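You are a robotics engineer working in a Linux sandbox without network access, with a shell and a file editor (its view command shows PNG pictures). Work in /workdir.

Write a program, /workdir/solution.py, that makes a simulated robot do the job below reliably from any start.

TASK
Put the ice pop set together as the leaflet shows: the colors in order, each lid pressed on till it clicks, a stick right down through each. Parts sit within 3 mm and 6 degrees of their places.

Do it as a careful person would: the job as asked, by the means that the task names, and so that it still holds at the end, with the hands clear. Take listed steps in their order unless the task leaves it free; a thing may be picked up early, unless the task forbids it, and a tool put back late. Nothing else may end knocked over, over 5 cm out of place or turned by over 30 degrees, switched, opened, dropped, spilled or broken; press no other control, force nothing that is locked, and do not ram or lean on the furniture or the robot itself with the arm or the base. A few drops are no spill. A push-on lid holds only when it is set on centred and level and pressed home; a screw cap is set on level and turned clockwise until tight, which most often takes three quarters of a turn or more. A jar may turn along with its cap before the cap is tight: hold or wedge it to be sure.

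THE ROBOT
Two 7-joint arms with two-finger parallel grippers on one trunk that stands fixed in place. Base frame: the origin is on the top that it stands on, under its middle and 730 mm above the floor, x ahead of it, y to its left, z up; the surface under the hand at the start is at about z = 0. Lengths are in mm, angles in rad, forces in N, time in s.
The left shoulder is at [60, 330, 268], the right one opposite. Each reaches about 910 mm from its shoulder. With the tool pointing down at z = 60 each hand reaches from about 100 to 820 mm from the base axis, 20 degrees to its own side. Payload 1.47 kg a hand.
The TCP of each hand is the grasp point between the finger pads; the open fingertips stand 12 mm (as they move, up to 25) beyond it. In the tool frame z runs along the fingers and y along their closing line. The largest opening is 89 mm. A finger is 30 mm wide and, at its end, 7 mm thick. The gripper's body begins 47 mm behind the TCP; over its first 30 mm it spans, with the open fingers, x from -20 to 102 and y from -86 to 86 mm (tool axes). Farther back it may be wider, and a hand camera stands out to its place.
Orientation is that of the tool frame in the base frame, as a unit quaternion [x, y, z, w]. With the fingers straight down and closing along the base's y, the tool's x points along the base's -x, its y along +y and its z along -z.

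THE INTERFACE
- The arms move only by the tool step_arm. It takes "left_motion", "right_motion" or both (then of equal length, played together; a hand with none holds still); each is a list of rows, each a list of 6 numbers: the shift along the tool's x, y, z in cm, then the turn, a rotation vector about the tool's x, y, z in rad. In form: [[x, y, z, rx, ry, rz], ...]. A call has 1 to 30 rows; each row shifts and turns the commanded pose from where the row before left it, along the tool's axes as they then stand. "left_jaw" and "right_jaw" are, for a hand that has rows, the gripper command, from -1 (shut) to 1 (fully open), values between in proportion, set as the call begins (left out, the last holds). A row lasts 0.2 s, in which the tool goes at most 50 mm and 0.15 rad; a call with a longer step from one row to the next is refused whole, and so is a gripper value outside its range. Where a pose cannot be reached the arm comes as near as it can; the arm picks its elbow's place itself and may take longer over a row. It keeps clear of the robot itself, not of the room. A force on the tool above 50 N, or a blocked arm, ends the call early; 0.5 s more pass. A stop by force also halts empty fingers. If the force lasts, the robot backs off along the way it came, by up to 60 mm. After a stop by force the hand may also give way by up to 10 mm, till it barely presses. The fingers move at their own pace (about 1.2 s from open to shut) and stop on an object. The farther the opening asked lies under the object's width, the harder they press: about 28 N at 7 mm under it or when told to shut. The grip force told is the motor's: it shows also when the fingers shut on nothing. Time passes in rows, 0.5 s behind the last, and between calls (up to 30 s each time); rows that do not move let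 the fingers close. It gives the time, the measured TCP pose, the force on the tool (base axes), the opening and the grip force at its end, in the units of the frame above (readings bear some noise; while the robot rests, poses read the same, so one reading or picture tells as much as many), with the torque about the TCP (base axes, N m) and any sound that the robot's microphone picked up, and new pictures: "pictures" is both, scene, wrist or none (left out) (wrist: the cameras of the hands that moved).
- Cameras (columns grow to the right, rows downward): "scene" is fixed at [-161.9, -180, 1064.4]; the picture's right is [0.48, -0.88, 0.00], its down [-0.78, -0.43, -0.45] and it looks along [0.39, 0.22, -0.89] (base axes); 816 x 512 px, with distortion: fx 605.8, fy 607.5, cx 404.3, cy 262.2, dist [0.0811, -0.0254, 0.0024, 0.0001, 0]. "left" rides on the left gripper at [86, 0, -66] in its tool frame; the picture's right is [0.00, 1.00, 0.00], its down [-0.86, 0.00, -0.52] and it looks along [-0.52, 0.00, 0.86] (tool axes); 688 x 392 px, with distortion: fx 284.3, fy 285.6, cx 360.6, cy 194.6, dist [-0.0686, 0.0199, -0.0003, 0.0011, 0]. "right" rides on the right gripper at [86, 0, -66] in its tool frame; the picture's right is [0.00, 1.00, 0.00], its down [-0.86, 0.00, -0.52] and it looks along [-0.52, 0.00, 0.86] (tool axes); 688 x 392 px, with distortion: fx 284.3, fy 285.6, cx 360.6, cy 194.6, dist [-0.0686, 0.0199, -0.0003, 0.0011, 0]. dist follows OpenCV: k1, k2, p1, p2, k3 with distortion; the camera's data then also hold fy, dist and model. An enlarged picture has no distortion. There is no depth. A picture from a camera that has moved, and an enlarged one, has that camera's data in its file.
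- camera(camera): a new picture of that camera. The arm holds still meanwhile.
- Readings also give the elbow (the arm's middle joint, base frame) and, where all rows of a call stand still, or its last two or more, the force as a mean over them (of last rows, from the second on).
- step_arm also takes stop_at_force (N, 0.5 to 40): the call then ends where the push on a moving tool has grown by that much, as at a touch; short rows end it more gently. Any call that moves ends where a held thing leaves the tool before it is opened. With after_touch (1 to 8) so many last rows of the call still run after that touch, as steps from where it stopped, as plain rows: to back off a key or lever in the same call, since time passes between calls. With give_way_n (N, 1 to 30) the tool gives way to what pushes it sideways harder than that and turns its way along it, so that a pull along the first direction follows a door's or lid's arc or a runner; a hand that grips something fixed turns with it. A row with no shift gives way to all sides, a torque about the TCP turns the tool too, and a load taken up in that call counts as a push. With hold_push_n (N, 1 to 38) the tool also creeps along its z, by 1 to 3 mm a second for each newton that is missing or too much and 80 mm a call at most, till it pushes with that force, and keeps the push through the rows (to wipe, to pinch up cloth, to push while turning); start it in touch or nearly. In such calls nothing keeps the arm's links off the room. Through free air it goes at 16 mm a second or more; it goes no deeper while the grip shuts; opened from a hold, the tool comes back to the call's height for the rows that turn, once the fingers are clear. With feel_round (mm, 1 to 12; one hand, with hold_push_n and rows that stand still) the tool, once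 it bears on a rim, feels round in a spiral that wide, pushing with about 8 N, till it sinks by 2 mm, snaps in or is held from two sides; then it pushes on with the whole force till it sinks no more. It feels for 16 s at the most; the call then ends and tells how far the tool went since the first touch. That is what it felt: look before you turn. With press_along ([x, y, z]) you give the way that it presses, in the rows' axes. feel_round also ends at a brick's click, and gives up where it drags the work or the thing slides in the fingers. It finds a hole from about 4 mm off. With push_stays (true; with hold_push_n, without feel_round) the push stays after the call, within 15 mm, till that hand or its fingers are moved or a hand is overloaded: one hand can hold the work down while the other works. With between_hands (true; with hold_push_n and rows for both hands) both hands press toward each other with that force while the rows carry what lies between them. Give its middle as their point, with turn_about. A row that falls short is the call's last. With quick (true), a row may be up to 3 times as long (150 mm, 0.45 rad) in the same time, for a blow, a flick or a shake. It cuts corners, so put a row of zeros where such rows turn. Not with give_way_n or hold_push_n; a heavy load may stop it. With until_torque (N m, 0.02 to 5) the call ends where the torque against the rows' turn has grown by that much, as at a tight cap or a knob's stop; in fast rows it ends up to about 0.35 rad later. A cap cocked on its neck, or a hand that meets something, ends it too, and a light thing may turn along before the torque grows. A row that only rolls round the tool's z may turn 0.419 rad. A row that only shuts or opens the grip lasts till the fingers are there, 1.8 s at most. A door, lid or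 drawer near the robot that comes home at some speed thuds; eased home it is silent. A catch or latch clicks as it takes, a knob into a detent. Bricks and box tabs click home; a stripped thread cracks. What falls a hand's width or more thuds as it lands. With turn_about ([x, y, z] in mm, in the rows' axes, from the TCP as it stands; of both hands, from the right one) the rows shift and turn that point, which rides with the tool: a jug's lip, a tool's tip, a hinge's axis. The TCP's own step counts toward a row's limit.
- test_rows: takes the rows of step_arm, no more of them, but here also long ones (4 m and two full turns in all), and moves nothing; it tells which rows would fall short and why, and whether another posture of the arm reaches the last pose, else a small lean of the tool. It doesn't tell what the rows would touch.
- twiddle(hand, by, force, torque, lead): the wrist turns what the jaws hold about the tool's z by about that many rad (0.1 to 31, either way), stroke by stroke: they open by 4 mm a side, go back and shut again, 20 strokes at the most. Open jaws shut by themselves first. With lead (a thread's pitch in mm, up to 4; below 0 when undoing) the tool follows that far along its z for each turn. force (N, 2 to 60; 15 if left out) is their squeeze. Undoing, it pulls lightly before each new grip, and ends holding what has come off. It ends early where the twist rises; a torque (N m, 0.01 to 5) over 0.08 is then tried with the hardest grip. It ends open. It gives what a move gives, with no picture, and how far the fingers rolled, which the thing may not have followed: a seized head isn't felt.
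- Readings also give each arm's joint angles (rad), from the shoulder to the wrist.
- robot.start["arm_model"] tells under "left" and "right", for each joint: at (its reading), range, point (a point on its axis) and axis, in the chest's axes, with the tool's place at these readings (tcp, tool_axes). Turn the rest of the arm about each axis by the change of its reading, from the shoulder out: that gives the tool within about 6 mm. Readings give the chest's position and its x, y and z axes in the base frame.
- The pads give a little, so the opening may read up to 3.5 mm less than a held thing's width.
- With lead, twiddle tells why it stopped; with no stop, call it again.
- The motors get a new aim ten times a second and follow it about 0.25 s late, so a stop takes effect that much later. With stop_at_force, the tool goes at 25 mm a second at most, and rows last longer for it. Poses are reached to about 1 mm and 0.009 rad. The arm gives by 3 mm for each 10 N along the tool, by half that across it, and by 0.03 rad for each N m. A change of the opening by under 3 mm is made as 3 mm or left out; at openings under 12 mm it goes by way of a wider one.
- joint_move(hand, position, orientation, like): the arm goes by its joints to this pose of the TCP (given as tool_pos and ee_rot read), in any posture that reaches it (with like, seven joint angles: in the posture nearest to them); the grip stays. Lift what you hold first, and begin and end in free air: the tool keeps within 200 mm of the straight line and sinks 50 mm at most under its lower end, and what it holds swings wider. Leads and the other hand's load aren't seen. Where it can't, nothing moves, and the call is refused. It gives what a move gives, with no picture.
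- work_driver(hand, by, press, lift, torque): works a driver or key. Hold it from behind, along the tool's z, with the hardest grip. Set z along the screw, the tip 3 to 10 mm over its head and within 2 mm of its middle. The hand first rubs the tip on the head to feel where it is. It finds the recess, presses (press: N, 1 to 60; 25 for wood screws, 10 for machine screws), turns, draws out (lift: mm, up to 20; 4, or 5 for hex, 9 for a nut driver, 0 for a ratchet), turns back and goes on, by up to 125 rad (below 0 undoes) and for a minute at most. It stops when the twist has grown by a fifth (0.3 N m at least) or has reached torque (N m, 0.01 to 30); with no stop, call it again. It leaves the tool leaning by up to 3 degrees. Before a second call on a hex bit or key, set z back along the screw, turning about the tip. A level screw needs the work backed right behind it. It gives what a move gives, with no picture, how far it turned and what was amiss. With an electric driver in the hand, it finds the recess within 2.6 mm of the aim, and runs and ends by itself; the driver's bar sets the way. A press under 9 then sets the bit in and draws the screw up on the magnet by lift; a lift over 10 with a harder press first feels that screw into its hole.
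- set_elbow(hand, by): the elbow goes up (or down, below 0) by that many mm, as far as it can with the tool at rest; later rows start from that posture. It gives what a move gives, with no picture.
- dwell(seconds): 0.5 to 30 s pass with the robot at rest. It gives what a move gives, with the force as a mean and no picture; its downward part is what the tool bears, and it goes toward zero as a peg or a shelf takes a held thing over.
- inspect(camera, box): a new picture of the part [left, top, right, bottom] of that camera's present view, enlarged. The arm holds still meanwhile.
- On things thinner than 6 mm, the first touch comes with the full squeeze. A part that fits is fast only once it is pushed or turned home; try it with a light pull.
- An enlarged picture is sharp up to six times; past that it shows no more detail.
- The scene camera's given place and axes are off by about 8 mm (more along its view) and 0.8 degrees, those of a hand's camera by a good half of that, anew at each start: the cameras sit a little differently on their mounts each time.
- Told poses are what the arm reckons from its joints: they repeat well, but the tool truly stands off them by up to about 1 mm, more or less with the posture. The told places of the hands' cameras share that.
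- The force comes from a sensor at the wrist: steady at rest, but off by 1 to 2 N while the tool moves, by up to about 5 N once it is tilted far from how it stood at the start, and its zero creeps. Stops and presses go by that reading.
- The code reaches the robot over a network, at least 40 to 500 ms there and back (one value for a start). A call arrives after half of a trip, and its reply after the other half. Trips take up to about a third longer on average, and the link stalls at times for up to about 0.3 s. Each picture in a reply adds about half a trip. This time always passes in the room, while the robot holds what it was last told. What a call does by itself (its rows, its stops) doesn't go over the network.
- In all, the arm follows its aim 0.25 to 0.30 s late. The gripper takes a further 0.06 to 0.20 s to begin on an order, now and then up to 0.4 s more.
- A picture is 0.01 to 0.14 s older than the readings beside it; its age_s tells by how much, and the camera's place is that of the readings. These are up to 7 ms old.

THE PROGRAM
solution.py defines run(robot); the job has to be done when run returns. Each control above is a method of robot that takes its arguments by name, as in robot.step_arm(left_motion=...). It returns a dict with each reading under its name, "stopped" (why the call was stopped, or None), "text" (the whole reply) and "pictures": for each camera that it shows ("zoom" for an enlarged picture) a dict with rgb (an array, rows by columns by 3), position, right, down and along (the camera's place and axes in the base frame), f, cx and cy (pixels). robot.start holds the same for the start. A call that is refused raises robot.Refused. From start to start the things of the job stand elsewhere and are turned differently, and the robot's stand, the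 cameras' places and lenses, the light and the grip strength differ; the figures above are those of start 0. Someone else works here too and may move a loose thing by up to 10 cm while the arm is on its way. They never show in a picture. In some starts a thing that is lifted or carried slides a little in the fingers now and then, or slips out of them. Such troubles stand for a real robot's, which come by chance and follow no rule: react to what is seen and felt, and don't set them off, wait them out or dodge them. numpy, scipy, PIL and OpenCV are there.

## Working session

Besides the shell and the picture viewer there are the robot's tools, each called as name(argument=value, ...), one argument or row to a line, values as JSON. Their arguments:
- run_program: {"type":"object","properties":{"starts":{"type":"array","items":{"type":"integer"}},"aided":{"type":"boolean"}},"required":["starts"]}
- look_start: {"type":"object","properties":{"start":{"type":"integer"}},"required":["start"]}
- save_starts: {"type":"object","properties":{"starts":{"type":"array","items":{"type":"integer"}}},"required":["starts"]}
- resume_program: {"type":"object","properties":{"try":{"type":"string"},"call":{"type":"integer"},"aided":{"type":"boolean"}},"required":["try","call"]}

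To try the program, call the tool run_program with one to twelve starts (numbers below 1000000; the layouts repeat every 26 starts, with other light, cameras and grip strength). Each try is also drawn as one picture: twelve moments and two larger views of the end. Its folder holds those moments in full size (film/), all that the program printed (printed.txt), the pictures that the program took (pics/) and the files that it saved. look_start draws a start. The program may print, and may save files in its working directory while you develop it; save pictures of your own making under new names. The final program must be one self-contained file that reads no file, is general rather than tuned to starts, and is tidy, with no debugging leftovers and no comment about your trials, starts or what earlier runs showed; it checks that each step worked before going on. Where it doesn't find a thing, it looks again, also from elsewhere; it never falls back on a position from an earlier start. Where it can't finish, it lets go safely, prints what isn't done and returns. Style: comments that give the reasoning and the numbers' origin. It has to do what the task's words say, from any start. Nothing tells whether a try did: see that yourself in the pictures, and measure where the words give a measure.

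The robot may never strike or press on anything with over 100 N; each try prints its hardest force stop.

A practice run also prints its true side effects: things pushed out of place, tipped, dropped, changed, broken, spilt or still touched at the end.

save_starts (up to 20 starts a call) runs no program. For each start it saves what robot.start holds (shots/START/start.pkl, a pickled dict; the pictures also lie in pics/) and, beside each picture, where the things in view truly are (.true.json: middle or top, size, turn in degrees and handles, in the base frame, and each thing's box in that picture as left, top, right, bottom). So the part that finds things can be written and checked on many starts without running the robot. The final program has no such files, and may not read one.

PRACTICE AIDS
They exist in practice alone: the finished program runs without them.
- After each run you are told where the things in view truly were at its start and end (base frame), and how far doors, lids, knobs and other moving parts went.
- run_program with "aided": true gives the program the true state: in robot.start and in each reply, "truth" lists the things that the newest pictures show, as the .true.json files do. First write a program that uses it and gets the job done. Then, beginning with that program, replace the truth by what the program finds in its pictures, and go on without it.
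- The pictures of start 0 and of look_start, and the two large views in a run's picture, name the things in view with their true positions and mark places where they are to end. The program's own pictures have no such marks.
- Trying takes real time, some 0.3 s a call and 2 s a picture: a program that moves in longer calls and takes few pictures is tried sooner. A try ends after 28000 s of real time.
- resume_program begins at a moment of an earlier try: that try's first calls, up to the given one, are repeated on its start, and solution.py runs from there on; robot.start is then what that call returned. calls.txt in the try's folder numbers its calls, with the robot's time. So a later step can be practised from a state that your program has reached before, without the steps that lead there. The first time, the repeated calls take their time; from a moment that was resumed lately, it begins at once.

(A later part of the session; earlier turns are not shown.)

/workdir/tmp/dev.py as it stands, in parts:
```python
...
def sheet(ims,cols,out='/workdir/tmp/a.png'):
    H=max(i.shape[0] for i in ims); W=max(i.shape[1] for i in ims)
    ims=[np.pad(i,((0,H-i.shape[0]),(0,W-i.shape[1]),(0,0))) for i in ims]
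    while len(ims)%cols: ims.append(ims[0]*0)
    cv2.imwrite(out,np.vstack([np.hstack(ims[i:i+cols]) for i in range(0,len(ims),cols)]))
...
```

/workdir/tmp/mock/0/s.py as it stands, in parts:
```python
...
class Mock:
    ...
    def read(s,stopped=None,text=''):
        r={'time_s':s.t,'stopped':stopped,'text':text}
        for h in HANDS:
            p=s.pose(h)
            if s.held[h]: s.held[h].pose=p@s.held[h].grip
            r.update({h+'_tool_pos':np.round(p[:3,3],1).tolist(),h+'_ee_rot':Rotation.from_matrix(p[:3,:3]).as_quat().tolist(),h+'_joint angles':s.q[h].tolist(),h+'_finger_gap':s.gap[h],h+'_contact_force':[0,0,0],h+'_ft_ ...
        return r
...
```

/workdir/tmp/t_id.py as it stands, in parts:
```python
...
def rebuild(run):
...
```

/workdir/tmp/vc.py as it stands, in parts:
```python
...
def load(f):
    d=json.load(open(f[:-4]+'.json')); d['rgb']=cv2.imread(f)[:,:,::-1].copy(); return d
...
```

```bash
cd /workdir && cat src/h_planning.py src/k_job.py
```

```text
# ---------------------------------------------------------------------------------------------
# Planning: which hand takes a part, and how
# ---------------------------------------------------------------------------------------------

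CRUISE = 100.0          # fingertips and loads travel this high, above the loose parts (82 at most)
SPARE = 16.0            # the jaws come down this much wider than the part
LID_TIPS_BACK = 40.0    # a lid let go on its edge at this lean settles upright; by its shape, up to 64


class Grip:
    """A way to hold a part that has that lean: where it is that wide, at that point of it. The
    fingers' lowest corner comes depth mm below the point. A tilted hand reaches nearer or farther,
    but has less of its pads on the part. With shy, the point lies that share of the way over to
    their foremost corner, which keeps them back from a column that the part stands against.
    A fallen part is taken with the hand tilted one way and set upright with it tilted the other,
    so half its lean is the best tilt."""

    def __init__(self, width, point, depth, tilt, yaw=0.0, lean=0.0, cost=0.0, shy=0.0):
        self.width, self.tilt, self.lean = width, tilt, lean
        self.pinch = np.r_[0.0, 0.0, point][-3:]
        # These grips serve under the robot's shoulder, so their way up has to slant.
        self.slant = 0.7 * bool(shy or (abs(tilt) > 40 and not lean))
        self.cost = cost + abs(abs(tilt) - lean / 2) / 2 + 40 * self.slant + 10 * shy
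        sin, cos = np.sin(np.radians(tilt)), np.cos(np.radians(tilt))
        # The point lies on the pads, as far from their ends as from one of their sides.
        inset = depth / (cos + abs(sin))
        across = np.sign(sin) * (15 - inset) * (1 - 2 * shy)
        rest = frame(pitch=lean)
        self.tool = (inverse(rest) @ tool_down(carry(rest, self.pinch), yaw, tilt)
                     @ frame((across, 0, inset - fingertip_reach(width))))

    def fits(self, gap):
        """The opening reads up to 3.5 mm under a held thing's width."""
        return max(self.width - 4.5, 2) < gap < self.width + 2


def way_up(tool, slant):
    """A hand's way for each mm of height; on a slant it also draws back."""
    return UP - slant * unit(tool[:3, 2] * (1, 1, 0))


def grips(width, point, depth, tilts=(0, 15, -15, 30, -30, 45, 60), **how):
    return [Grip(width, point, depth, tilt, **how) for tilt in tilts]


# With its camera upward a hand can tilt by 65 degrees over the table, with it downward by 35.
GRIPS = {
    STAND: (grips(12, 54, 12, yaw=90) + grips(56, 57, 12, cost=6)
            + grips(12, (0, 20, 54), 9, (30, 45, 60), yaw=90, shy=1)
            + grips(12, (0, 20, 54), 9, (-30, -45), yaw=-90, shy=1)
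            + grips(56, 57, 8, (30, -30, 45, -45, 60), shy=1)
            + grips(56, 50, 5.5, (0, 30, 45, 60), lean=FALLEN[STAND][0])),
    PLATE: grips(56, 5, 3.5, [0]),
    MOLD: (grips(37, 74, 6.5)                   # by the neck, which stays above the plate
           + grips(43, 64, 8, (30, -30, 45, -45, 60), shy=1)
           + grips(43, 64, 14, (0, 22, 37, 52), lean=FALLEN[MOLD][0])
           + grips(33, 35, 8, [-45], yaw=180, lean=180)),
    LID: (grips(16, 18.5, 6)                    # by the chimney; the tips press on the deck
          + grips(44.3, 10, 1.6, (30, -30), shy=0.5, cost=30)
          + grips(44.3, 6, 9, (0, 65), lean=FALLEN[LID][0])
          + grips(44.3, 6, 9, (0, -35), yaw=180, lean=FALLEN[LID][0])
          + grips(44.3, 6, 7, [20], lean=180)),
    STICK: (grips(6, STICK_LENGTH - 15, 10, (0, 15, -15, 30, -30))
            + grips(6, STICK_LENGTH - 25, 2.2, (30, 45, 60), lean=90)
            + grips(6, STICK_LENGTH / 2, 2.2, (0, 30, 60), lean=90)),
}


class Seat:
    """Where a part goes: at offset from the middle of its supports, depth mm after it enters.
    A seat without supports is a spot on the table; there it may be let go in another pose."""

    def __init__(self, supports, offset, depth=0.0, slanted=None):
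        self.supports, self.offset, self.depth, self.slanted = supports, offset, depth, slanted

    @property
    def pose(self):
        if len(self.supports) == 2:
            first, second = (support.pose[:3, 3] for support in self.supports)
            x, y, _ = second - first
            return frame((first + second) / 2, np.degrees(np.arctan2(y, x))) @ self.offset
        return self.supports[0].pose @ self.offset if self.supports else self.offset

    @property
    def release(self):
        return self.pose if self.slanted is None else self.slanted

    @property
    def rise(self):
        """From seated to the height at which the part arrives."""
        return max(CRUISE - self.pose[2, 3], self.depth + 35) if self.supports else CRUISE


def spot_for(part, place, lean):
    """A seat on the table for a part that is let go with that lean."""
    release = place @ part.shape.lying(lean)
    return Seat([], place @ part.shape.lying(0), slanted=release) if lean < 45 else Seat([], release)


# Which hand takes the part with which grip from which pose, and how the tool stands at both ends.
Plan = collections.namedtuple("Plan", "cost arm grip start pick place seat", defaults=(None, None))


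class Planner(Survey):
    """Plans how a part gets to its seat."""

    def __init__(self, robot):
        super().__init__(robot)
        self.failed = []            # (arm, tool pose) that did not work

    def approach(self, arm, grip, part, pose, rise, but=(), slant=0.0):
        """The cost and tool pose of the best way to come down on a part that lies so, of those
        that its symmetry allows."""
        tools = np.array([pose @ frame(yaw=turn) @ grip.tool
                          for turn in np.arange(0, 360, part.shape.period or 15)])
        tools = [tool for tool in tools if tool[2, 2] < -0.3 and abs(tool[2, 1]) < 0.35
                 and not any(who is arm and distance(tool, bad) < 25 and angle_between(tool, bad) < 20
                             for who, bad in self.failed)]
        if not tools:
            return np.inf, None
        joints, reached = self.reach(arm, [shifted(tool, height * way_up(tool, slant)) for tool in tools
                                           for height in (0, 15, rise / 2, rise)])
        joints, reached = joints.reshape(-1, 4, 7), reached.reshape(-1, 4).all(1)
        reached &= abs(np.diff(joints, axis=1)).max((1, 2)) < 0.8
        if not reached.any():
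            return np.inf, None
        tools, joints, kin = np.array(tools)[reached], joints[reached], arm.kinematics
        room = self.room(arm, grip.width + SPARE, [part, *but], floor=0.0)
        clear = room.clearance(joints.reshape(-1, 7), True).reshape(-1, 4)
        if slant:
            room = self.room(arm, grip.width, [part], load_balls(part.shape, inverse(grip.tool)), floor=0.0)
            clear[:, 2] = np.minimum(clear[:, 2], room.clearance(joints[:, 2]))
        slack = np.minimum(joints - kin.low, kin.high - joints).min((1, 2))
        costs = (np.where(clear.min(1) > 2, np.maximum(20 - clear, 0).sum(1) / 2, np.inf)
                 + 40 * np.maximum(0.3 - slack, 0) + 20 * np.maximum(1.1 - joints[..., 3].min(1), 0)
                 + 40 * abs(tools[:, 2, 1]) + abs(joints[:, 0, 6] - arm.joints[6]) / 4)
        return costs.min(), tools[costs.argmin()]

    def ways_to(self, part, pose):
        """The first half of a plan for each way to take the part from that pose, best first."""
        starts = [pose] + [restated(STICK, pose, reverse=True)] * int(part.shape is STICK and lean_of(pose) > 45)
        ways = []
        for start, arm, grip in itertools.product(starts, self.arms, GRIPS[part.shape]):
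            if abs(lean_of(start) - grip.lean) < 75:
                cost, tool = self.approach(arm, grip, part, start, CRUISE, slant=grip.slant)
                if np.isfinite(cost):
                    ways.append(Plan(cost + grip.cost, arm, grip, start, tool))
        return sorted(ways, key=lambda way: way.cost)

    def approach_seat(self, arm, grip, part, seat):
        pressed = part.shape is LID and bool(seat.supports)
        # Only level fingertips press a lid on evenly. A part in an awkward grip is first stood on
        # the table, to be taken anew where the camera sees it well; a stick alone cannot stand.
        awkward = (grip.lean or grip.slant) and part.shape is not STICK
        if (pressed and grip.tilt) or (awkward and seat.supports):
            return np.inf, None
        return self.approach(arm, grip, part, seat.release, seat.rise, seat.supports * pressed)

    def plan(self, part, ways, seat):
        """The best plan to take the part to the seat in one of these ways; None if there is none."""
        best = None
        for way in ways:
            if not (best and best.cost < way.cost):
                cost, place = self.approach_seat(way.arm, way.grip, part, seat)
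                if way.cost + cost < (best.cost if best else np.inf):
                    best = way._replace(cost=way.cost + cost, place=place, seat=seat)
        return best

    def free_spots(self, part, lean=0.0):
        """Seats on the table with room round them, those nearest to the part and tray first."""
        spots = np.array(list(itertools.product(range(-100, 640, 30), range(-660, 661, 30), [0.0])))
        size = abs(carry(part.shape.lying(lean), part.shape.corners)[:, :2]).max()
        room = Solids(self.known(part) + self.fixed).distance(spots + 15 * UP, 300) - size
        for normal, place, _ in self.sides:
            room = np.minimum(room, place - spots @ normal - part.shape.radius - 30)
        detour = sum(np.linalg.norm(spots - thing.pose[:3, 3], axis=1) for thing in (part, self.tray))
        chosen = []
        for k in np.argsort(detour / 8 - np.minimum(room, 70)):
            if room[k] > 30 and all(np.linalg.norm(spots[k] - spot) > 60 for spot in chosen):
                chosen.append(spots[k])
        return [spot_for(part, frame(spot, yaw), lean) for spot in chosen[:25]
                for yaw in np.arange(0, 360 if lean else part.shape.period or 1, 45)]

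    def route(self, part, seat):
        """The next move toward the seat; None if there is none. Where no one grip serves both
        ends, that is a move to a free spot from which another grip, or the other hand, goes on.
        A part that cannot be set upright from where it lies is first laid down elsewhere."""
        ways = self.ways_to(part, part.pose)
        best = self.plan(part, ways, seat)
        lowest = best.cost if best else np.inf
        upright = LID_TIPS_BACK if part.shape is LID and lean_of(part.pose) > 75 else 0
        leans = [upright] * (part.shape is not STICK)
        if part.shape is STICK or lean_of(part.pose) > 10:
            leans += FALLEN[part.shape][:1]
        for lean in leans if ways else ():
            for count, stop in enumerate(self.free_spots(part, lean) if lean == upright or not best else ()):
                if lowest < 40 + 4 * count:
                    break
                goal = seat
                if lean != upright and part.shape is not STICK:
                    goal = spot_for(part, stop.pose @ inverse(part.shape.lying(lean)), upright)
                first = self.plan(part, ways, stop)
                second = first and self.plan(part, self.ways_to(part, stop.pose), goal)
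                if second and first.cost + second.cost + 30 < lowest:
                    best, lowest = first, first.cost + second.cost + 30
        return best

    def make_room(self, parts):
        """(part, plan) that takes a loose neighbour of these parts out of their way."""
        def nearness(pose):
            return min(distance(pose, part.pose) for part in parts)

        loose = [thing for thing in self.known(*parts) if thing.shape in (STAND, MOLD, LID) and not thing.seated]
        for thing in sorted(loose, key=lambda thing: nearness(thing.pose)):
            ways = self.ways_to(thing, thing.pose) if nearness(thing.pose) < 150 else []
            for spot in self.free_spots(thing) if ways else ():
                if nearness(spot.pose) > 180 and (plan := self.plan(thing, ways, spot)):
                    return thing, plan
        raise Blocked(f"no hand can take the {parts[0].name} to its place")


# ---------------------------------------------------------------------------------------------
# The job
# ---------------------------------------------------------------------------------------------

LID_ON_MOLD = 71.0      # the height of a clicked lid's edge on its mold
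MOLD_FLOOR = 4.0
MOVES = 12              # the most that one part is given, with relays and mishaps
# The plate's play on the pegs and a mold's in the plate add up to nearly 4 mm. Of the 3 mm allowed,
# the stick's play in the lid takes 0.5 and the measure's doubt as much again.
CENTRED = 1.7


class Assembly(Handler):
    """Works through the leaflet."""

    def steps(self):
        """The leaflet's steps, each as a list of (part, seat)."""
        yield [(stand, Seat([self.tray], frame((x, 0, TRAY_FLOOR)), SOCKET_TOP - TRAY_FLOOR))
               for stand, x in zip(self.stands, (-SOCKET_X, SOCKET_X))]
        yield [(self.plate, Seat(self.stands, frame(STAND_TOP * UP), PEG_TOP - STAND_TOP))]
        if self.plate.pose[:3, 0] @ self.tray.pose[:3, 0] < 0:
            self.plate.pose = self.plate.pose @ frame(yaw=180)
        yield [(mold, Seat([self.plate], frame((PITCH * (k - 2), 0, PLATE_TOP - COLLAR_UNDERSIDE)), COLLAR_UNDERSIDE))
               for k, mold in enumerate(self.molds)]
        yield [(lid, Seat([mold], frame(LID_ON_MOLD * UP), MOLD_TOP - LID_ON_MOLD))
               for lid, mold in zip(self.lids, self.molds)]
        yield [(stick, Seat([lid], frame((MOLD_FLOOR - LID_ON_MOLD) * UP), LID_TOP + LID_ON_MOLD - MOLD_FLOOR))
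               for stick, lid in zip(self.sticks, self.lids)]

    def still_to_do(self):
        """What is left of the first step that is not done."""
        left = ([(part, seat) for part, seat in step if not part.seated] for step in self.steps())
        return next(filter(None, left), [])

    def next_move(self, to_do):
        """(part, plan). Ways that have failed are tried again only if there is no other."""
        while True:
            for part, seat in to_do:
                if plan := self.route(part, seat):
                    return part, plan
            if not self.failed:
                return self.make_room([part for part, _ in to_do])
            self.failed.clear()

    def move(self, part, plan):
        """One move of a part. After a mishap the hand is emptied and the things are found again,
        so that the next move starts from what is truly there."""
        note("PLAN", part.name, plan.arm.hand, "tilt", plan.grip.tilt, "width", plan.grip.width, "cost", plan.cost, "relay" * (not plan.seat.supports), plan.pick, plan.place)
        arm, tool = plan.arm, plan.pick
        try:
            self.pick(part, plan)
            tool = plan.place
            self.place(part, plan)
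        except Trouble as trouble:
            note("TROUBLE", trouble)
            if not isinstance(trouble, Missing):
                self.failed.append((arm, tool))
            try:
                if arm.load:
                    self.put_aside(arm)
            except Dropped as slip:
                trouble = slip
            self.let_go(arm, arm.gap + 10 * isinstance(trouble, Dropped))
            if isinstance(trouble, Dropped) and np.linalg.norm((part.pose - part.former)[:3, 3]) < 40:
                part.pose = part.former     # it has hardly left its place; the next look tells
            elif isinstance(trouble, Missing):
                self.find_again(trouble.thing)
        checkpoint(self, part.name)

    def assemble(self):
        self.floor = CRUISE - 15
        self.stands.sort(key=lambda stand: carry(inverse(self.tray.pose), stand.middle)[0])
        moves = collections.Counter()
        while to_do := self.still_to_do():
            part, plan = self.next_move(to_do)
            moves[part] += 1
            if moves[part] > MOVES:
                raise Trouble(f"the {part.name} would not go into its place")
            self.move(part, plan)
        self.centre_molds()

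    def measure_set(self):
        """The way from each lid to its place over the tray. Lids and tray are measured in the same
        pictures, one picture at a time, so that the arm's errors cancel."""
        places = np.array([(PITCH * (k - 2), 0) for k in range(len(self.lids))])
        for arm in sorted(self.arms, key=lambda arm: arm.parked):
            sums, weights = np.zeros(places.shape), np.zeros(len(places))
            for view in self.circle(arm, self.tray):
                (tray, trust), *lids = [
                    fit([view], thing, Solids(self.known(thing)), (3, 3, 0, 0, 0, bool(thing.shape.period)))
                    for thing in (self.tray, *self.lids)]
                weight = smoothstep(np.minimum([share for _, share in lids], trust), GOOD_FIT, 0.8)
                sums += weight[:, None] * [(inverse(tray) @ pose)[:2, 3] for pose, _ in lids]
                weights += weight
            if weights.min() > 1:
                note("SEEN", arm.hand, *(sums / weights[:, None] - places), weights)
                return (places - sums / weights[:, None]) @ self.tray.pose[:3, :2].T
        raise Trouble("the finished set could not be measured")

    def centre_molds(self):
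        """Pressing lids and feeding sticks in shifts the molds within their play. Each that is too
        far off is taken by its lid's chimney, with the stick between the fingers, and moved back."""
        for rounds_left in range(4, -1, -1):
            off = [(k, way) for k, way in enumerate(self.measure_set()) if np.linalg.norm(way) > CENTRED]
            if not off:
                return
            for k, way in off if rounds_left else ():
                try:
                    self.nudge(self.lids[k], way, [self.molds[k], self.sticks[k]])
                except Trouble as trouble:
                    note("TROUBLE in nudge", trouble)
            checkpoint(self, "nudge")
        raise Trouble("off their middles: " + ", ".join(
            f"the {self.molds[k].name} by {np.linalg.norm(way):.1f} mm" for k, way in off))

    def nudge(self, lid, way, attached):
        grip = GRIPS[LID][0]
        options = [(*self.approach(arm, grip, lid, lid.pose, CRUISE, attached), arm) for arm in self.arms]
        cost, tool, arm = min(options, key=lambda option: option[0] + 10 * option[2].parked)
        if not np.isfinite(cost):
            raise Blocked(f"no hand can get at the {lid.name}")
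        try:
            self.grasp(lid, Plan(cost, arm, grip, lid.pose, tool), RACK_TOP)
            lid.pose = shifted(lid.pose, way)
            goal = lid.pose @ inverse(lid.grip)
            for _ in range(4):
                if np.linalg.norm((goal - arm.pose)[:2, 3]) > 0.4:
                    self.glide(arm, goal, pause=2)
            note("NUDGE", lid.name, arm.hand, way, "left", (goal - arm.pose)[:3, 3], "force", arm.force)
        except Blocked:
            self.failed.append((arm, tool))
            raise
        finally:
            self.let_go(arm, grip.width + SPARE, RACK_TOP)

    def withdraw(self):
        """Empties the hands and takes them away from the set."""
        for arm in sorted(self.arms, key=lambda arm: not arm.load):
            with contextlib.suppress(Trouble):
                if arm.load:
                    self.put_aside(arm)
                self.park(arm)
```

```bash
cd /workdir && cat src/i_handling.py src/z_dev.py tmp/main_full.py tmp/main_final.py; cat tmp/t_id.py tmp/ed.py
```

```text
# ---------------------------------------------------------------------------------------------
# Handling: measuring a part and its seat, picking it up and setting it in
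# ---------------------------------------------------------------------------------------------

GOOD_FIT = 0.4          # share of a part's edge found in the picture; wrong places stay under 0.3
TOUCH = 5.0             # N; the force sensor errs by up to 3 N while the tool moves
SIDEWAYS_GIVE = 0.15    # mm/N, the arm's give across the tool
# A stick that meets the rim of its hole, 1 mm wider than itself, is tried again at these offsets.
# They reach farthest along the hand's heading, where the camera judges worst.
PROBES = sorted(((1.5 * (x + y % 2 / 2), 1.3 * y, 0) for x in range(-4, 5) for y in range(-2, 3)),
                key=lambda offset: np.hypot(offset[0] / 2.2, offset[1]))[:19]


def landmarks(thing, near):
    """Points on the thing's edges; on a large thing only those close to that point."""
    loops = [loop for _, loop in thing.shape.marks] + [thing.shape.corners]
    points = carry(thing.pose, np.vstack(loops))
    if thing.shape.radius > 100:
        points = points[np.linalg.norm((points - near)[:, :2], axis=1) < 70]
    return points[::1 + len(points) // 60]


def top_of(thing):
    return carry(thing.pose, thing.shape.corners)[:, 2].max()


def lowest_point(tool, gap):
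    return carry(tool, finger_shape(gap).corners)[:, 2].min()


class Handler(Planner):
    """Moves one part at a time."""

    # Measuring ---------------------------------------------------------------------------------

    def visible(self, arm, pose, thing, points):
        """The share of these points of the thing that the camera sees with the tool at that pose."""
        view = arm.view.with_gap(arm.gap).from_tool(pose)
        others = self.known(thing, arm.load) + self.fixed
        held = [arm.load.at(pose @ arm.load.grip)] if arm.load else []
        seen = view.sees(points, Solids(others + held), 6)
        # A stick has no outline against another.
        alike = Solids([other for other in self.sticks if other in others and thing.shape is STICK])
        return (seen & ~alike.hide(points, 2 * points - view.eye, margin=5)).mean()

    def observe(self, arm, pose, thing, points):
        """Measures a resting thing from that pose, or from as near it as shows these points. The
        tool keeps its direction, so that the arm errs there much as it does at the pose."""
        heading = frame(yaw=yaw_of(pose) + 180)[:3, :3]
        shifts = np.array(list(itertools.product((-100, -50, 0, 35, 70, 110), (0, -70, 70), (0, 50, 110))), float)
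        poses = np.array([shifted(pose, heading @ shift) for shift in shifts])
        joints, reached = self.reach(arm, poses)
        load = load_balls(arm.load.shape, arm.load.grip) if arm.load else ()
        clear = self.room(arm, arm.gap, load=load).clearance(joints)
        merits = np.full(len(poses), -np.inf)
        for k in np.flatnonzero(reached & (clear > 4)):
            merits[k] = (min(self.visible(arm, poses[k], thing, points), 0.85)
                         - np.linalg.norm(shifts[k]) / 700 - max(14 - clear[k], 0) / 40)
        trouble = Blocked(f"the {arm.hand} hand cannot get a view of the {thing.name}")
        for _ in range(3):
            best = merits.argmax()
            if not np.isfinite(merits[best]):
                break
            note("vantage", thing.name, shifts[best], merits[best], clear[best])
            merits[np.linalg.norm(shifts - shifts[best], axis=1) < 60] = -np.inf
            try:
                self.go(arm, poses[best])
            except Blocked:
                continue
            if self.measure_resting(arm, thing, points):
                return
            trouble = Missing(thing)
        raise trouble

    def measure(self, arm, thing, points, spreads, about):
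        """Fits the thing to an enlarged picture of these points; None if it is not there. One
        picture leaves some motions open, so a wider spread counts only if it fits clearly better."""
        view = self.zoom(arm, points, 12)
        others = Solids(self.known(thing) + self.links(arm))
        best, needed = None, GOOD_FIT
        for spread in spreads if view else ():
            if needed < 1:
                keep_case(view, thing, self.known(thing), spread, about)
                pose, share = fit([view], thing, others, spread, about)
                note("measure", thing.name, "share", share, "pose", pose, "change", inverse(about) @ pose @ inverse(thing.pose) @ about)
                keep(view, thing.at(pose), self.known(thing))
                if share > needed:
                    best, needed = pose, share + 0.18
        return best

    def measure_resting(self, arm, thing, points):
        """Measures a thing that rests on the table or in the rack, so that its height is known.
        Tells whether it is there."""
        standing = lean_of(thing.pose) < 10
        turn = 1.0 if thing.shape.radius > 100 else 2.5 * (bool(thing.shape.period) or not standing)
        lean = 1.5 * (thing.shape is STICK and standing)        # sticks stand loosely in their holes
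        about = frame(points[points[:, 2] > np.median(points[:, 2]) - 1].mean(0), yaw_of(thing.pose))
        pose = self.measure(arm, thing, points, [(4, 4, 0.3, lean, lean, turn)], about)
        # The plate's holes repeat, so a close look cannot tell how far it has been moved.
        if pose is None or (thing is self.plate and distance(pose, thing.pose) > 8):
            return False
        thing.pose = shifted(pose, (thing.pose[2, 3] - pose[2, 3]) * UP)
        return True

    def measure_load(self, arm, grip):
        """Finds how the part lies in the hand. The pads centre it and square it up between them,
        but it can slide and swing along them."""
        self.check_load(arm, grip)
        part = arm.load
        about = arm.pose
        about[:3, 3] = carry(part.pose, grip.pinch)
        turn = 0.7 * bool(part.shape.period)
        swing = {PLATE: 0.6, STICK: 1.5}.get(part.shape, 1.0)
        pose = self.measure(arm, part, carry(part.pose, part.shape.corners),
                            [(0.8, 0.5, 0.5, 0.4, swing, turn), (3, 0.5, 3, 0.4, 5 * swing, turn),
                             (6, 0.5, 6, 0.4, 12 * swing, turn)], about)
        if pose is None:
            raise Trouble(f"the {part.name} does not lie in the hand as it should")
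        part.pose, part.grip = pose, inverse(arm.pose) @ pose

    def check_load(self, arm, grip):
        if not grip.fits(arm.gap):
            raise Trouble(f"the {arm.hand} hand has no proper hold of the {arm.load.name}")

    # Moving near things ------------------------------------------------------------------------

    def align(self, arm, pose):
        """Goes to the pose, and takes up what the arm falls short of it."""
        if not self.glide(arm, pose, stride=20.0, pause=2):
            raise Blocked(f"the {arm.hand} arm was stopped: {self.readings['stopped']}")
        if distance(arm.pose, pose) > 3 or angle_between(arm.pose, pose) > 2:
            raise Blocked(f"the {arm.hand} hand did not get to {np.round(pose[:3, 3])}")
        if np.linalg.norm(arm.pose[:2, 3] - pose[:2, 3]) > 0.7:
            self.glide(arm, pose, pause=2)

    def lower(self, arm, pose):
        """Straight down to the pose, or until it touches something; tells by how much it is short
        of the pose. A true touch stops the hand twice at the same height."""
        height = np.inf
        while height - arm.pose[2, 3] > 1:
            height = arm.pose[2, 3]
            if self.glide(arm, pose, stride=5.0, stop_at_force=TOUCH):
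                break
        return arm.pose[2, 3] - pose[2, 3]

    def raise_hand(self, arm, by, slant=0.0):
        self.glide(arm, shifted(arm.pose, by * way_up(arm.pose, slant)), stride=15.0, pause=2)

    def press(self, arm, force):
        """Presses straight down until a click or that force, and eases off; tells whether it
        clicked. The arm gives sideways under a load, which would drag the rack along, so the push
        grows in small steps, each of which takes that back."""
        def step(down):
            aim = shifted(line, (arm.pose[2, 3] - down - line[2, 3]) * UP)
            self.glide(arm, shifted(aim, SIDEWAYS_GIVE * (arm.force - zero) * (1, 1, 0)), pause=2)
            return (arm.force - zero)[2]

        line, zero = arm.pose, arm.force * (1, 1, 0)
        push, clicked = 0.0, False
        for _ in range(30):
            if clicked or push > force:
                break
            push = step(1.5)
            clicked = any(sound in self.readings["text"] for sound in ("snap", "click"))
        for _ in range(20):
            if push < 3:
                break
            push = step(-2.0)
        return clicked

    # Moving a part -----------------------------------------------------------------------------

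    def grasp(self, part, plan, top):
        """Comes down on the part from above that height and shuts the jaws on it."""
        arm, grip, part.pose = plan.arm, plan.grip, plan.start
        hold = inverse(part.pose) @ plan.pick
        tips = lowest_point(plan.pick, grip.width)
        over = top + 6 - tips
        hover = max(over + 30, CRUISE + 10 - tips)
        up = way_up(plan.pick, grip.slant)
        self.set_jaws(arm, grip.width + SPARE)
        self.observe(arm, shifted(plan.pick, hover * up), part, landmarks(part, part.middle))
        target = part.pose @ hold
        self.travel(arm, shifted(target, hover * up))
        if not self.can_glide(arm, target, shifted(target, CRUISE * up)):
            raise Blocked(f"the {arm.hand} hand cannot get down to the {part.name}")
        self.align(arm, shifted(target, over * up))
        # The last look comes from just above it: it may have been moved meanwhile.
        points = landmarks(part, part.middle)
        if self.visible(arm, arm.pose, part, points) > 0.4:
            if not self.measure_resting(arm, part, points):
                raise Missing(part)
            target = part.pose @ hold
            if distance(arm.pose, shifted(target, over * up)) > 2:
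                self.align(arm, shifted(target, over * up))
        # A lying stick is so thin that the fingertips have to feel for what it lies on.
        feel = 2.0 * (part.shape is STICK and grip.lean > 0)
        short = self.lower(arm, shifted(target, -feel * UP))
        if short > 2 + feel:
            raise Blocked(f"the fingers met something on their way down to the {part.name}")
        if feel and self.readings["stopped"]:
            self.raise_hand(arm, 0.8)
        self.glide(arm, gap=0, pause=2)
        if not grip.fits(arm.gap):
            self.glide(arm, gap=grip.width + SPARE, pause=2)
            raise Blocked(f"the fingers did not shut on the {part.name} as they should")
        part.grip = inverse(arm.pose) @ part.pose
        # Shutting has pushed it to the middle between the pads.
        part.grip[1, 3] -= carry(part.grip, grip.pinch)[1]

    def pick(self, part, plan):
        self.grasp(part, plan, top_of(part))
        plan.arm.load, part.former = part, part.pose
        self.raise_hand(plan.arm, CRUISE, plan.grip.slant)
        part.base = None
        self.measure_load(plan.arm, plan.grip)

    def seated_tool(self, arm, seat):
        """The tool's pose with its load in the seat, turned as little as its symmetry allows."""
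        part = arm.load
        turn = yaw_of(inverse(seat.release) @ part.pose)
        if part.shape.period:
            turn -= wrapped(turn, part.shape.period)
        return seat.release @ frame(yaw=turn) @ inverse(part.grip)

    def insert(self, part, plan):
        """Measures the supports with the hand that brings the part, and sets the part in."""
        arm, seat = plan.arm, plan.seat
        for support in seat.supports:
            self.observe(arm, shifted(plan.place, seat.rise * UP), support, landmarks(support, seat.pose[:3, 3]))
        if not seat.supports:
            self.go(arm, shifted(plan.place, seat.rise * UP))
        target = self.seated_tool(arm, seat)
        self.travel(arm, shifted(target, seat.rise * UP))
        if not self.can_glide(arm, target):
            raise Blocked(f"the {arm.hand} hand cannot take the {part.name} down")
        self.align(arm, shifted(target, (seat.depth + 18) * UP))
        self.measure_load(arm, plan.grip)
        target = self.seated_tool(arm, seat)
        heading = frame(yaw=yaw_of(target))
        for offset in PROBES[:len(PROBES) if part.shape is STICK and seat.supports else 1]:
            aim = shifted(target, carry(heading, offset))
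            if (below := aim[2, 3] + seat.depth - arm.pose[2, 3]) > 3:
                self.raise_hand(arm, below + 5)
            self.align(arm, shifted(aim, (seat.depth + 5) * UP))
            short = self.lower(arm, shifted(aim, -8 * UP)) - 8
            note("touch", part.name, "off", arm.pose[:3, 3] - target[:3, 3])
            self.check_load(arm, plan.grip)
            if abs(short) < 4:      # on a rim or a peg it stops at least 7 mm short
                break
        else:
            raise Misfit(f"the {part.name} does not go into its place")
        if part.shape is LID and seat.supports and not self.press(arm, 35):
            raise Misfit(f"the {part.name} did not click")

    def place(self, part, plan):
        arm, seat = plan.arm, plan.seat
        for tries_left in (2, 1, 0):
            try:
                self.insert(part, plan)
                break
            except (Misfit, Missing) as trouble:
                if not (tries_left and arm.load):
                    raise
                note("TROUBLE in place", trouble)
                self.raise_load(arm, seat.pose[2, 3] + seat.rise)
                if isinstance(trouble, Missing):
                    self.find_again(trouble.thing)
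                    plan = plan._replace(place=self.approach_seat(arm, plan.grip, part, seat)[1])
                    if plan.place is None or not (trouble.thing.seated or trouble.thing is self.tray):
                        raise Blocked(f"the {arm.hand} hand no longer reaches the place of the {part.name}")
        self.let_go(arm, plan.grip.width + 10)
        part.pose = frame((*part.pose[:2, 3], seat.pose[2, 3]), yaw_of(part.pose), lean_of(seat.pose))
        if seat.supports:
            part.seated, part.base = True, self.tray
        points = landmarks(part, part.middle)
        if not (self.visible(arm, arm.pose, part, points) > 0.4 and self.measure_resting(arm, part, points)):
            self.observe(arm, arm.pose, part, points)
        note("placed", part.name, "off seat", inverse(seat.pose) @ part.pose, "in tray", inverse(self.tray.pose) @ part.pose)
        if seat.supports and distance(part.pose, seat.pose) > 8:
            part.pose = seat.pose
            raise Missing(part)

    def raise_load(self, arm, level):
        """Straight up, until the load's lowest point is at that level."""
        self.raise_hand(arm, max(level - carry(arm.load.pose, arm.load.shape.corners)[:, 2].min(), 0))

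    def let_go(self, arm, gap, top=0.0):
        """Opens the jaws, and goes straight up until the fingers are clear of what they held."""
        top = top_of(arm.load) if arm.load else top
        arm.load = None
        self.glide(arm, gap=gap, pause=2)
        self.raise_hand(arm, max(max(top + 35, CRUISE + 10) - lowest_point(arm.pose, gap), 0))

    def put_aside(self, arm):
        """Sets the load down on a free spot, by feel, however it lies in the hand."""
        part = arm.load
        self.raise_load(arm, RACK_TOP)
        height = arm.pose[2, 3] - carry(part.pose, part.shape.corners)[:, 2].min()
        room = self.room(arm, arm.gap + 20, floor=0.0)
        for spot in self.free_spots(part, lean_of(part.pose)):
            # The hand keeps its tilt, and turns the part as the spot has it.
            tool = frame(spot.pose[:3, 3], yaw_of(spot.pose) - yaw_of(part.pose)) @ shifted(arm.pose, -part.pose[:3, 3])
            tool[2, 3] = height
            joints, reached = self.reach(arm, [tool, shifted(tool, CRUISE * UP)])
            if reached.all() and room.clearance(joints, True).min() > 2:
                try:
                    self.go(arm, shifted(tool, CRUISE * UP))
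                except Blocked:
                    continue
                self.lower(arm, shifted(tool, -min(lowest_point(tool, arm.gap) - 2, 25) * UP))
                self.let_go(arm, arm.gap + 20)
                return
        raise Trouble(f"there is no place to set the {part.name} down")


# DEV
import pickle, time, builtins, warnings
warnings.filterwarnings('ignore',message='Gimbal')
LOG=open('log.txt','w')
def log(*a): builtins.print(*a,file=LOG,flush=True)
def note(*args):
    out=[]
    for a in args:
        if isinstance(a,np.ndarray) and a.shape==(4,4):
            out.append(str(np.round(np.r_[a[:3,3],Rotation.from_matrix(a[:3,:3]).as_euler('ZYX',degrees=True)],1).tolist()))
        elif isinstance(a,(np.ndarray,tuple)): out.append(str(np.round(np.array(a,float),2).tolist()))
        elif isinstance(a,(float,np.floating)): out.append('%.2f'%a)
        else: out.append(str(a))
    log(*out)
class Spy:
    def __init__(s,robot):
        s.r=robot; s.start=robot.start; s.Refused=robot.Refused; s.n=0
    def __getattr__(s,name):
        def f(**k):
            try: r=getattr(s.r,name)(**k)
            except s.r.Refused as e:
                s.n+=1; log('   #%d REFUSED'%s.n,name,{a:np.round(b,2).tolist() if isinstance(b,list) else b for a,b in k.items() if 'motion' not in a},e); raise
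            s.n+=1
            if name=='test_rows': return r
            extra=[l[:120] for l in r['text'].split('\n') if l and not l.startswith('stopped') and not l.startswith(('left_','right_','chest','time_s','truth')) and 'joints allow' not in l]
            h=k.get('hand') or k.get('camera') or ('left' if 'left_motion' in k else 'right')
            if name in('step_arm','joint_move'):
                log('   #%d t=%.1f %s %s'%(s.n,r['time_s'],name[:5],h[0]),r[h+'_tool_pos'],'F',r[h+'_contact_force'],'gap',r[h+'_finger_gap'],'q',np.round(r[h+'_joint angles'],2).tolist(),{a:b for a,b in k.items() if a not in('hand','position','orientation','like') and 'motion' not in a} or '',(r['stopped'] or '')[:75],extra or '')
            elif name in('camera','inspect'): log('   #%d'%s.n,name,h,k.get('box',''))
            return r
        return f
import os
KEPT=[0]
def keep(view,thing,others):
    KEPT[0]+=1; os.makedirs('fits',exist_ok=True)
    im=np.clip(view.rgb*view.gray,0,255).astype(np.uint8)[:,:,::-1].copy(); raw=im.copy()
    e=Edges(view,thing,Solids(others+view.robot))
    if len(e.points):
        e.match(thing.pose,3); m=e.misses(thing.pose); p=view.project(carry(thing.pose,e.points))
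        for q,w,mm in zip(p,e.weight,m):
            cv2.circle(im,tuple(np.rint(q*16).astype(int)),14,(0,255,0) if w>.5 and abs(mm)<0.8+0.2*view.scale_at(thing.middle) else ((0,255,255) if w>.5 else (255,0,255)),-1,cv2.LINE_AA,4)
    cv2.putText(im,'%d %s'%(KEPT[0],thing.name),(5,20),0,.7,(255,255,255),2)
    cv2.imwrite('fits/%03d.jpg'%KEPT[0],im); log('      fit picture',KEPT[0])
def keep_case(view,thing,others,spread,about):
    os.makedirs('cases',exist_ok=True)
    pickle.dump(dict(n=KEPT[0]+1,f=view.focal[0],told=view.told,mount=view.arm.mount,gap=view.arm.gap,gray=view.gray,thing=(thing.name,thing.pose),others=[(t.name,t.pose) for t in others],spread=spread,about=about,held=thing is view.arm.load),open('cases/%03d.pkl'%(KEPT[0]+1),'wb'))
def state_of(w):
    return dict(things=[(t.name,t.pose,t.seated) for t in w.things],more=[(t.base and w.things.index(t.base),t.former) for t in w.things],stands=[w.things.index(s) for s in w.stands],mounts=[a.mount for a in w.arms],sides=w.sides,start=w.dev_start,n=w.robot.n,readings={k:v for k,v in w.readings.items() if k!='pictures'})
def checkpoint(w,name):
    pickle.dump(state_of(w),open('cp_%03d.pkl'%w.robot.n,'wb')); log('CHECKPOINT',w.robot.n,name,'t',w.readings['time_s'],'cpu %.0f'%time.process_time())
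def restore(cls,robot,path):
    S=pickle.load(open(path,'rb')); spy=Spy(robot); spy.start=dict(S['start']); spy.start.update(robot.start); spy.start.update(S['readings']); spy.n=S['n']
    w=cls(spy); w.dev_start=S['start']; w.sides=S['sides']
    for t,(n,p,s) in zip(w.things,S['things']): t.pose,t.seated=p,s
    for t in w.things:
        if t.seated: t.base=w.tray
    for t,(b,f) in zip(w.things,S.get('more',[])): t.base,t.former=b and w.things[b],f
    w.floor=85
    w.stands=[w.things[k] for k in S['stands']]
    for a,m in zip(w.arms,S['mounts']): a.mount=m
    for a in w.arms: w.look(a)
    return w
def truth_in_tray(robot):
    T=[]
    for c in ('scene','left','right'):
        r=robot.camera(camera=c)['truth']; T+=r if isinstance(r,list) else r['things']
    T={(t['name'],tuple(t['centre'])):t for t in T}
    tray=[t for t in T.values() if t['name']=='drip tray'][0]; F=inverse(frame(tray['centre'],tray['yaw']))
    out=[]
    for (n,c),t in sorted(T.items()):
        p=carry(F,c); pitch=138 if 'stand' in n else 50
        if abs(p[1])<20 and n!='drip tray' and 'stick' not in n: out.append('%s(%.1f %.1f)'%(n[:3]+n[-3],p[0]-pitch*round(p[0]/pitch),p[1]))
    log('TRUTH tray',tray['centre'],tray['yaw'],*out)
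def run(robot):
    import traceback
    w=Assembly(Spy(robot)); w.dev_start={k:v for k,v in robot.start.items() if k!='pictures'}
    keepv=[]; look=w.look
    def look2(arm):
        v=look(arm); keepv.append((w.robot.n,arm.hand,dict((k,x) for k,x in w.readings.items() if k not in('pictures',)))); return v
    w.look=look2
    try:
        try: w.find_everything()
        finally: pickle.dump(dict(keep=keepv,start=w.dev_start,sides=w.sides,things=[(th.name,th.pose) for th in w.things],mounts=[a.mount for a in w.arms]),open('survey.pkl','wb'))
        checkpoint(w,'survey')
        w.assemble(); w.withdraw()
    except Exception:
        log(traceback.format_exc()); print(traceback.format_exc()[-300:])


def run(robot):
    job = Assembly(robot)
    try:
        job.find_everything()
        job.assemble()
    except Trouble as trouble:
        print(f"Not finished: {trouble}.")
        parts = [*job.stands, job.plate, *job.molds, *job.lids, *job.sticks]
        print("Not in place:", ", ".join(part.name for part in parts if not part.seated) or "none")
    finally:
        job.withdraw()
exec(open('tmp/dev.py').read()+open('src/z_dev.py').read().replace("open('log.txt','w')","sys.stdout"))
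def rebuild(run):
    S=pickle.load(open(run+'/survey.pkl','rb'))
    class R: start=S['start']
    w=Survey(R); views=[]
    for a,m in zip(w.arms,S['mounts']): a.mount=m
    fs=sorted(f for f in glob.glob(run+'/pics/*.png') if f.endswith(('left.png','right.png')) and '/000_' not in f)
    for f,(n,h,rd) in zip(fs,S['keep']):
        w.readings.update(rd); arm=w.arms[h=='right']
        views.append(View(loadpic(f),arm.mount,arm.gap,robot=w.links(arm),arm=arm))
    return w,views,S
def draw_all(w,views,out='/workdir/tmp/a.png',cols=2,mask=True):
    ims=[]
    for v in views:
        im=np.clip(v.rgb*v.gray,0,255).astype(np.uint8)[:,:,::-1].copy()
        for th in v.robot+w.known():
            cs=cv2.findContours(v.silhouette(th),cv2.RETR_EXTERNAL,cv2.CHAIN_APPROX_SIMPLE)[0]; cv2.drawContours(im,cs,-1,(255,100,0) if th.name=='robot' else (0,255,0),1)
        if mask: im[v.likeness('white')>.5,2]=255
        ims.append(im[::-1,::-1])
    sheet(ims,cols,out)
if __name__=='__main__':
  for run in sys.argv[1:]:
    w,views,S=rebuild(run); t=time.time()
    w.sides=find_table(views); print(run,[(round(np.degrees(np.arctan2(n[1],n[0]))),round(p),bool(s)) for n,p,s in w.sides])
    w.identify(views,w.things); print(time.time()-t)
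    draw_all(w,views[:10],mask=False)
def sub(f,a,b):
    f='/workdir/src/'+[x for x in __import__('os').listdir('/workdir/src') if x.startswith(f)][0]
    s=open(f).read(); assert s.count(a)==1,(f,a,s.count(a)); open(f,'w').write(s.replace(a,b))
```

```bash
cd /workdir && ls -d runs/*/survey.pkl | tr '\n' ' '; ls shots | tr '\n' ' '; ls shots/10 shots/10/pics; cat tmp/dev.py | head -60; cat tmp/off.py; cat tmp/sm.py; cat build.sh
```

```text
runs/010_start6/survey.pkl runs/011_start0/survey.pkl runs/011_start6/survey.pkl runs/012_start11/survey.pkl runs/012_start12/survey.pkl runs/012_start6/survey.pkl runs/013_start0/survey.pkl runs/014_start0/survey.pkl runs/017_start0/survey.pkl runs/018_start0/survey.pkl runs/026_start1/survey.pkl runs/026_start2/survey.pkl runs/026_start3/survey.pkl runs/026_start4/survey.pkl runs/027_start3/survey.pkl runs/027_start4/survey.pkl runs/027_start5/survey.pkl runs/027_start6/survey.pkl runs/029_start11/survey.pkl runs/029_start7/survey.pkl runs/029_start9/survey.pkl runs/030_start10/survey.pkl runs/030_start11/survey.pkl runs/030_start13/survey.pkl runs/030_start14/survey.pkl runs/030_start6/survey.pkl runs/030_start8/survey.pkl 0 1 10 11 12 13 14 15 16 17 18 19 2 20 21 22 23 24 25 3 4 5 6 7 8 9 shots/10:
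pics
start.pkl

shots/10/pics:
000_left.json
000_left.png
000_left.true.json
000_right.json
000_right.png
000_right.true.json
000_scene.json
000_scene.png
000_scene.true.json
import json,glob,pickle,time,sys,os
exec(''.join(open(f).read() for f in sorted(glob.glob('/workdir/src/[a-y]_*.py'))))
np.set_printoptions(precision=2,suppress=True,linewidth=170)
def keep(*a): pass
def loadpic(f):
    d=json.load(open(f[:-4]+'.json')); d['rgb']=cv2.imread(f)[:,:,::-1].copy(); return d
def overlay(view,things,others=None,rgb=None,scale=1):
    im=np.clip(view.rgb*view.gray,0,255).astype(np.uint8)[:,:,::-1].copy() if rgb is None else rgb[:,:,::-1].copy()
    im=cv2.resize(im,None,fx=scale,fy=scale,interpolation=cv2.INTER_CUBIC)
    for t in things:
        e=Edges(view,t,others or Solids([]))
        if not len(e.points): continue
        e.match(t.pose,3); m=e.misses(t.pose); p=view.project(carry(t.pose,e.points))
        for q,w,mm in zip(p,e.weight,m):
            cv2.circle(im,tuple(np.rint(((q+.5)*scale-.5)*16).astype(int)),12,(0,255,0) if w>.5 and abs(mm)<1 else ((0,255,255) if w>.5 else (255,0,255)),-1,cv2.LINE_AA,4)
    return im[::-1,::-1]
def sheet(ims,cols,out='/workdir/tmp/a.png'):
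    H=max(i.shape[0] for i in ims); W=max(i.shape[1] for i in ims)
    ims=[np.pad(i,((0,H-i.shape[0]),(0,W-i.shape[1]),(0,0))) for i in ims]
    while len(ims)%cols: ims.append(ims[0]*0)
    cv2.imwrite(out,np.vstack([np.hstack(ims[i:i+cols]) for i in range(0,len(ims),cols)]))
def p6(p): return np.r_[p[:3,3],Rotation.from_matrix(p[:3,:3]).as_euler('ZYX',degrees=True)]
def s6(p): return np.r_[p[:3,3],Rotation.from_matrix(p[:3,:3]).as_rotvec(degrees=True)]
def note(*a): pass
def mkthing(n,p):
    sh={'leaflet':(BOARD,'white'),'tray':(TRAY,'teal'),'stick block':(BLOCK,'brown'),'rack plate':(PLATE,'white'),'stand':(STAND,'white'),'stick':(STICK,'wood')}.get(n) or ({'mold':MOLD,'lid':LID}[n.split()[1]],n.split()[0])
    return Thing(n,*sh,pose=p)
_J={}
def load_case(run,n):
    c=pickle.load(open(f'/workdir/runs/{run}/cases/{n:03d}.pkl','rb'))
    if run not in _J: _J[run]={f:json.load(open(f)) for f in glob.glob(f'/workdir/runs/{run}/pics/*zoom.json')}
    f=min(_J[run],key=lambda f:np.linalg.norm(np.array(_J[run][f]['position'])-c['told'][:3,3])+1e-4*abs(_J[run][f]['f']-c.get('f',0)))
    v=View(loadpic(f[:-5]+'.png'),c['mount'],c['gap'],c['gray'])
    return v,mkthing(*c['thing']),[mkthing(*o) for o in c['others']],c
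# offline workplace from a checkpoint
exec(open('/workdir/tmp/dev.py').read())
def offline(path,cls=None):
    S=pickle.load(open(path,'rb'))
    class R:
        class Refused(Exception): pass
        start=dict(S['start'])
    R.start.update(S['readings'])
    w=(cls or Assembly)(R); w.sides=S['sides']
    for t,(n,p,s) in zip(w.things,S['things']): t.pose,t.seated=p,s
    for t,(b,f) in zip(w.things,S.get('more',[])): t.base,t.former=b and w.things[b],f
    w.stands=[w.things[k] for k in S['stands']]; w.floor=85
    d=os.path.dirname(path)
    for a,m in zip(w.arms,S['mounts']):
        a.mount=m; a.view=View(loadpic(sorted(glob.glob(d+'/pics/*_%s.png'%a.hand))[-1]),m,10)
    return w
def P(p): return np.round(np.r_[p[:3,3],Rotation.from_matrix(p[:3,:3]).as_euler('ZYX',degrees=True)]).astype(int).tolist()
# compact summary of runs: sm.py RUNPREFIX
import sys,glob,re
for d in sorted(sum((glob.glob('/workdir/runs/%s*'%a) for a in sys.argv[1:]),[])):
    L=open(d+'/log.txt').read().split('\n'); out=[]; cur=None; n=0; low=[]
    for l in L:
        m=re.match(r'   #(\d+)',l)
        if m: n=int(m.group(1))
        if l.startswith('PLAN'):
            m=re.match(r'PLAN (.*) (left|right) tilt (\S+) width (\S+) cost (\S+) (relay)?',l); nm=m.group(1).split(); nm=nm[0][0]+nm[1][0].upper() if len(nm)>1 else nm[0][2]
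            out.append(' %s%s%s%s'%(nm,'<' if m.group(2)=='left' else '>',m.group(3) if m.group(3)!='0' else '','~' if m.group(6) else ''))
        elif l.startswith('TROUBLE'): out.append(' [#%d %s]'%(n,l[8:].replace('the ','').replace('in place ','').replace('does not go into its place','misfit').replace('is not where it was','missing').replace('slipped out of hand','DROP')[:70]))
        elif 'REFUSED' in l: out.append('!')
        elif l.startswith('test_rows') and 'every row' not in l: out.append('?')
        elif l.startswith('measure'):
            m=re.match(r'measure (.*) share (\S+)',l)
            if 0.25<float(m.group(2))<0.55: low.append('#%d %s %s'%(n,m.group(1),m.group(2)))
        elif l.startswith('calibrate'): out.append(' cal:'+' '.join(l.split(' [')[0].split()[-3:]))
        elif l.startswith('identify'):
            m=re.match(r'identify (.*) (\S+) (\S+) \[',l)
            if float(m.group(2))<0.5: low.append('id %s %s/%s'%m.groups())
        elif l.startswith('CHECKPOINT') and 'survey' in l: out.append(' survey#%d'%n)
        elif l.startswith(('SEEN','NUDGE')): out.append('\n  '+l)
        elif re.match(r'[<\w>.]*(Error|Trouble|Missing|Blocked|Dropped|Misfit|Refused)',l): out.append('\n  END #%d %s'%(n,l[:150]))
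    cp=[l for l in L if l.startswith('CHECKPOINT')]
    print(d.split('/')[-1]+':',''.join(out)); 
    if low: print('  low:','; '.join(low[:14]))
    if cp: print('  ',' '.join(cp[-1].split()[-4:]))
#!/bin/bash
cd /workdir; cat src/[a-y]_*.py src/z_dev.py $1 > solution.py; python -m pyflakes solution.py 2>/dev/null; python -c "import ast;ast.parse(open('solution.py').read())"; wc -l solution.py
```

```bash
cd /workdir && python -c "
import json
d=json.load(open('shots/10/pics/000_scene.true.json'))
print(type(d)); 
T=d if isinstance(d,list) else d['things']
for t in T: print(t['name'],t['centre'],t.get('yaw'))
"; ls runs/030_start10 | head; cat > tmp/t10b.py <<'E'
__name__='x'
exec(open('tmp/t_id.py').read())
def note(*a): pass
w,views,S=rebuild('runs/030_start10')
ims=[]
for v in views[2:8]:
    im=cv2.applyColorMap(np.clip(v.value/2.6*255,0,255).astype(np.uint8),cv2.COLORMAP_TURBO); ims.append(im[::-1,::-1]); print(v.gray)
sheet(ims,2)
E
python tmp/t10b.py
```

```text
<class 'dict'>
drip tray [356.0, -145.0, 9.0] -91.0
end stand [467.0, -72.0, 41.0] 34.0
end stand [120.0, 97.0, 41.0] -126.0
rack plate [112.0, -112.0, 5.0] -93.0
red pop mold [463.0, 17.0, 40.0] -172.0
wooden stick [417.0, -399.0, 73.0] -81.0
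orange pop mold [451.0, 98.0, 40.0] 75.0
wooden stick [422.0, -434.0, 73.0] -81.0
wooden stick [428.0, -470.0, 73.0] -81.0
green pop mold [492.0, 238.0, 40.0] -139.0
wooden stick [433.0, -506.0, 73.0] -81.0
purple pop mold [328.0, 185.0, 40.0] 156.0
wooden stick [439.0, -541.0, 73.0] -81.0
red mold lid [294.0, -384.0, 12.0] -92.0
orange mold lid [181.0, -540.0, 12.0] -89.0
yellow mold lid [309.0, -452.0, 12.0] -111.0
calls.txt
film
film.png
log.txt
pics
printed.txt
solution.py
survey.pkl
[102.65 102.78  98.62]
[92.01 92.83 89.27]
[104.35 104.13 100.11]
[ 99.19 100.25  96.86]
[104.27 104.34 101.44]
[101.73  98.88  93.24]
```

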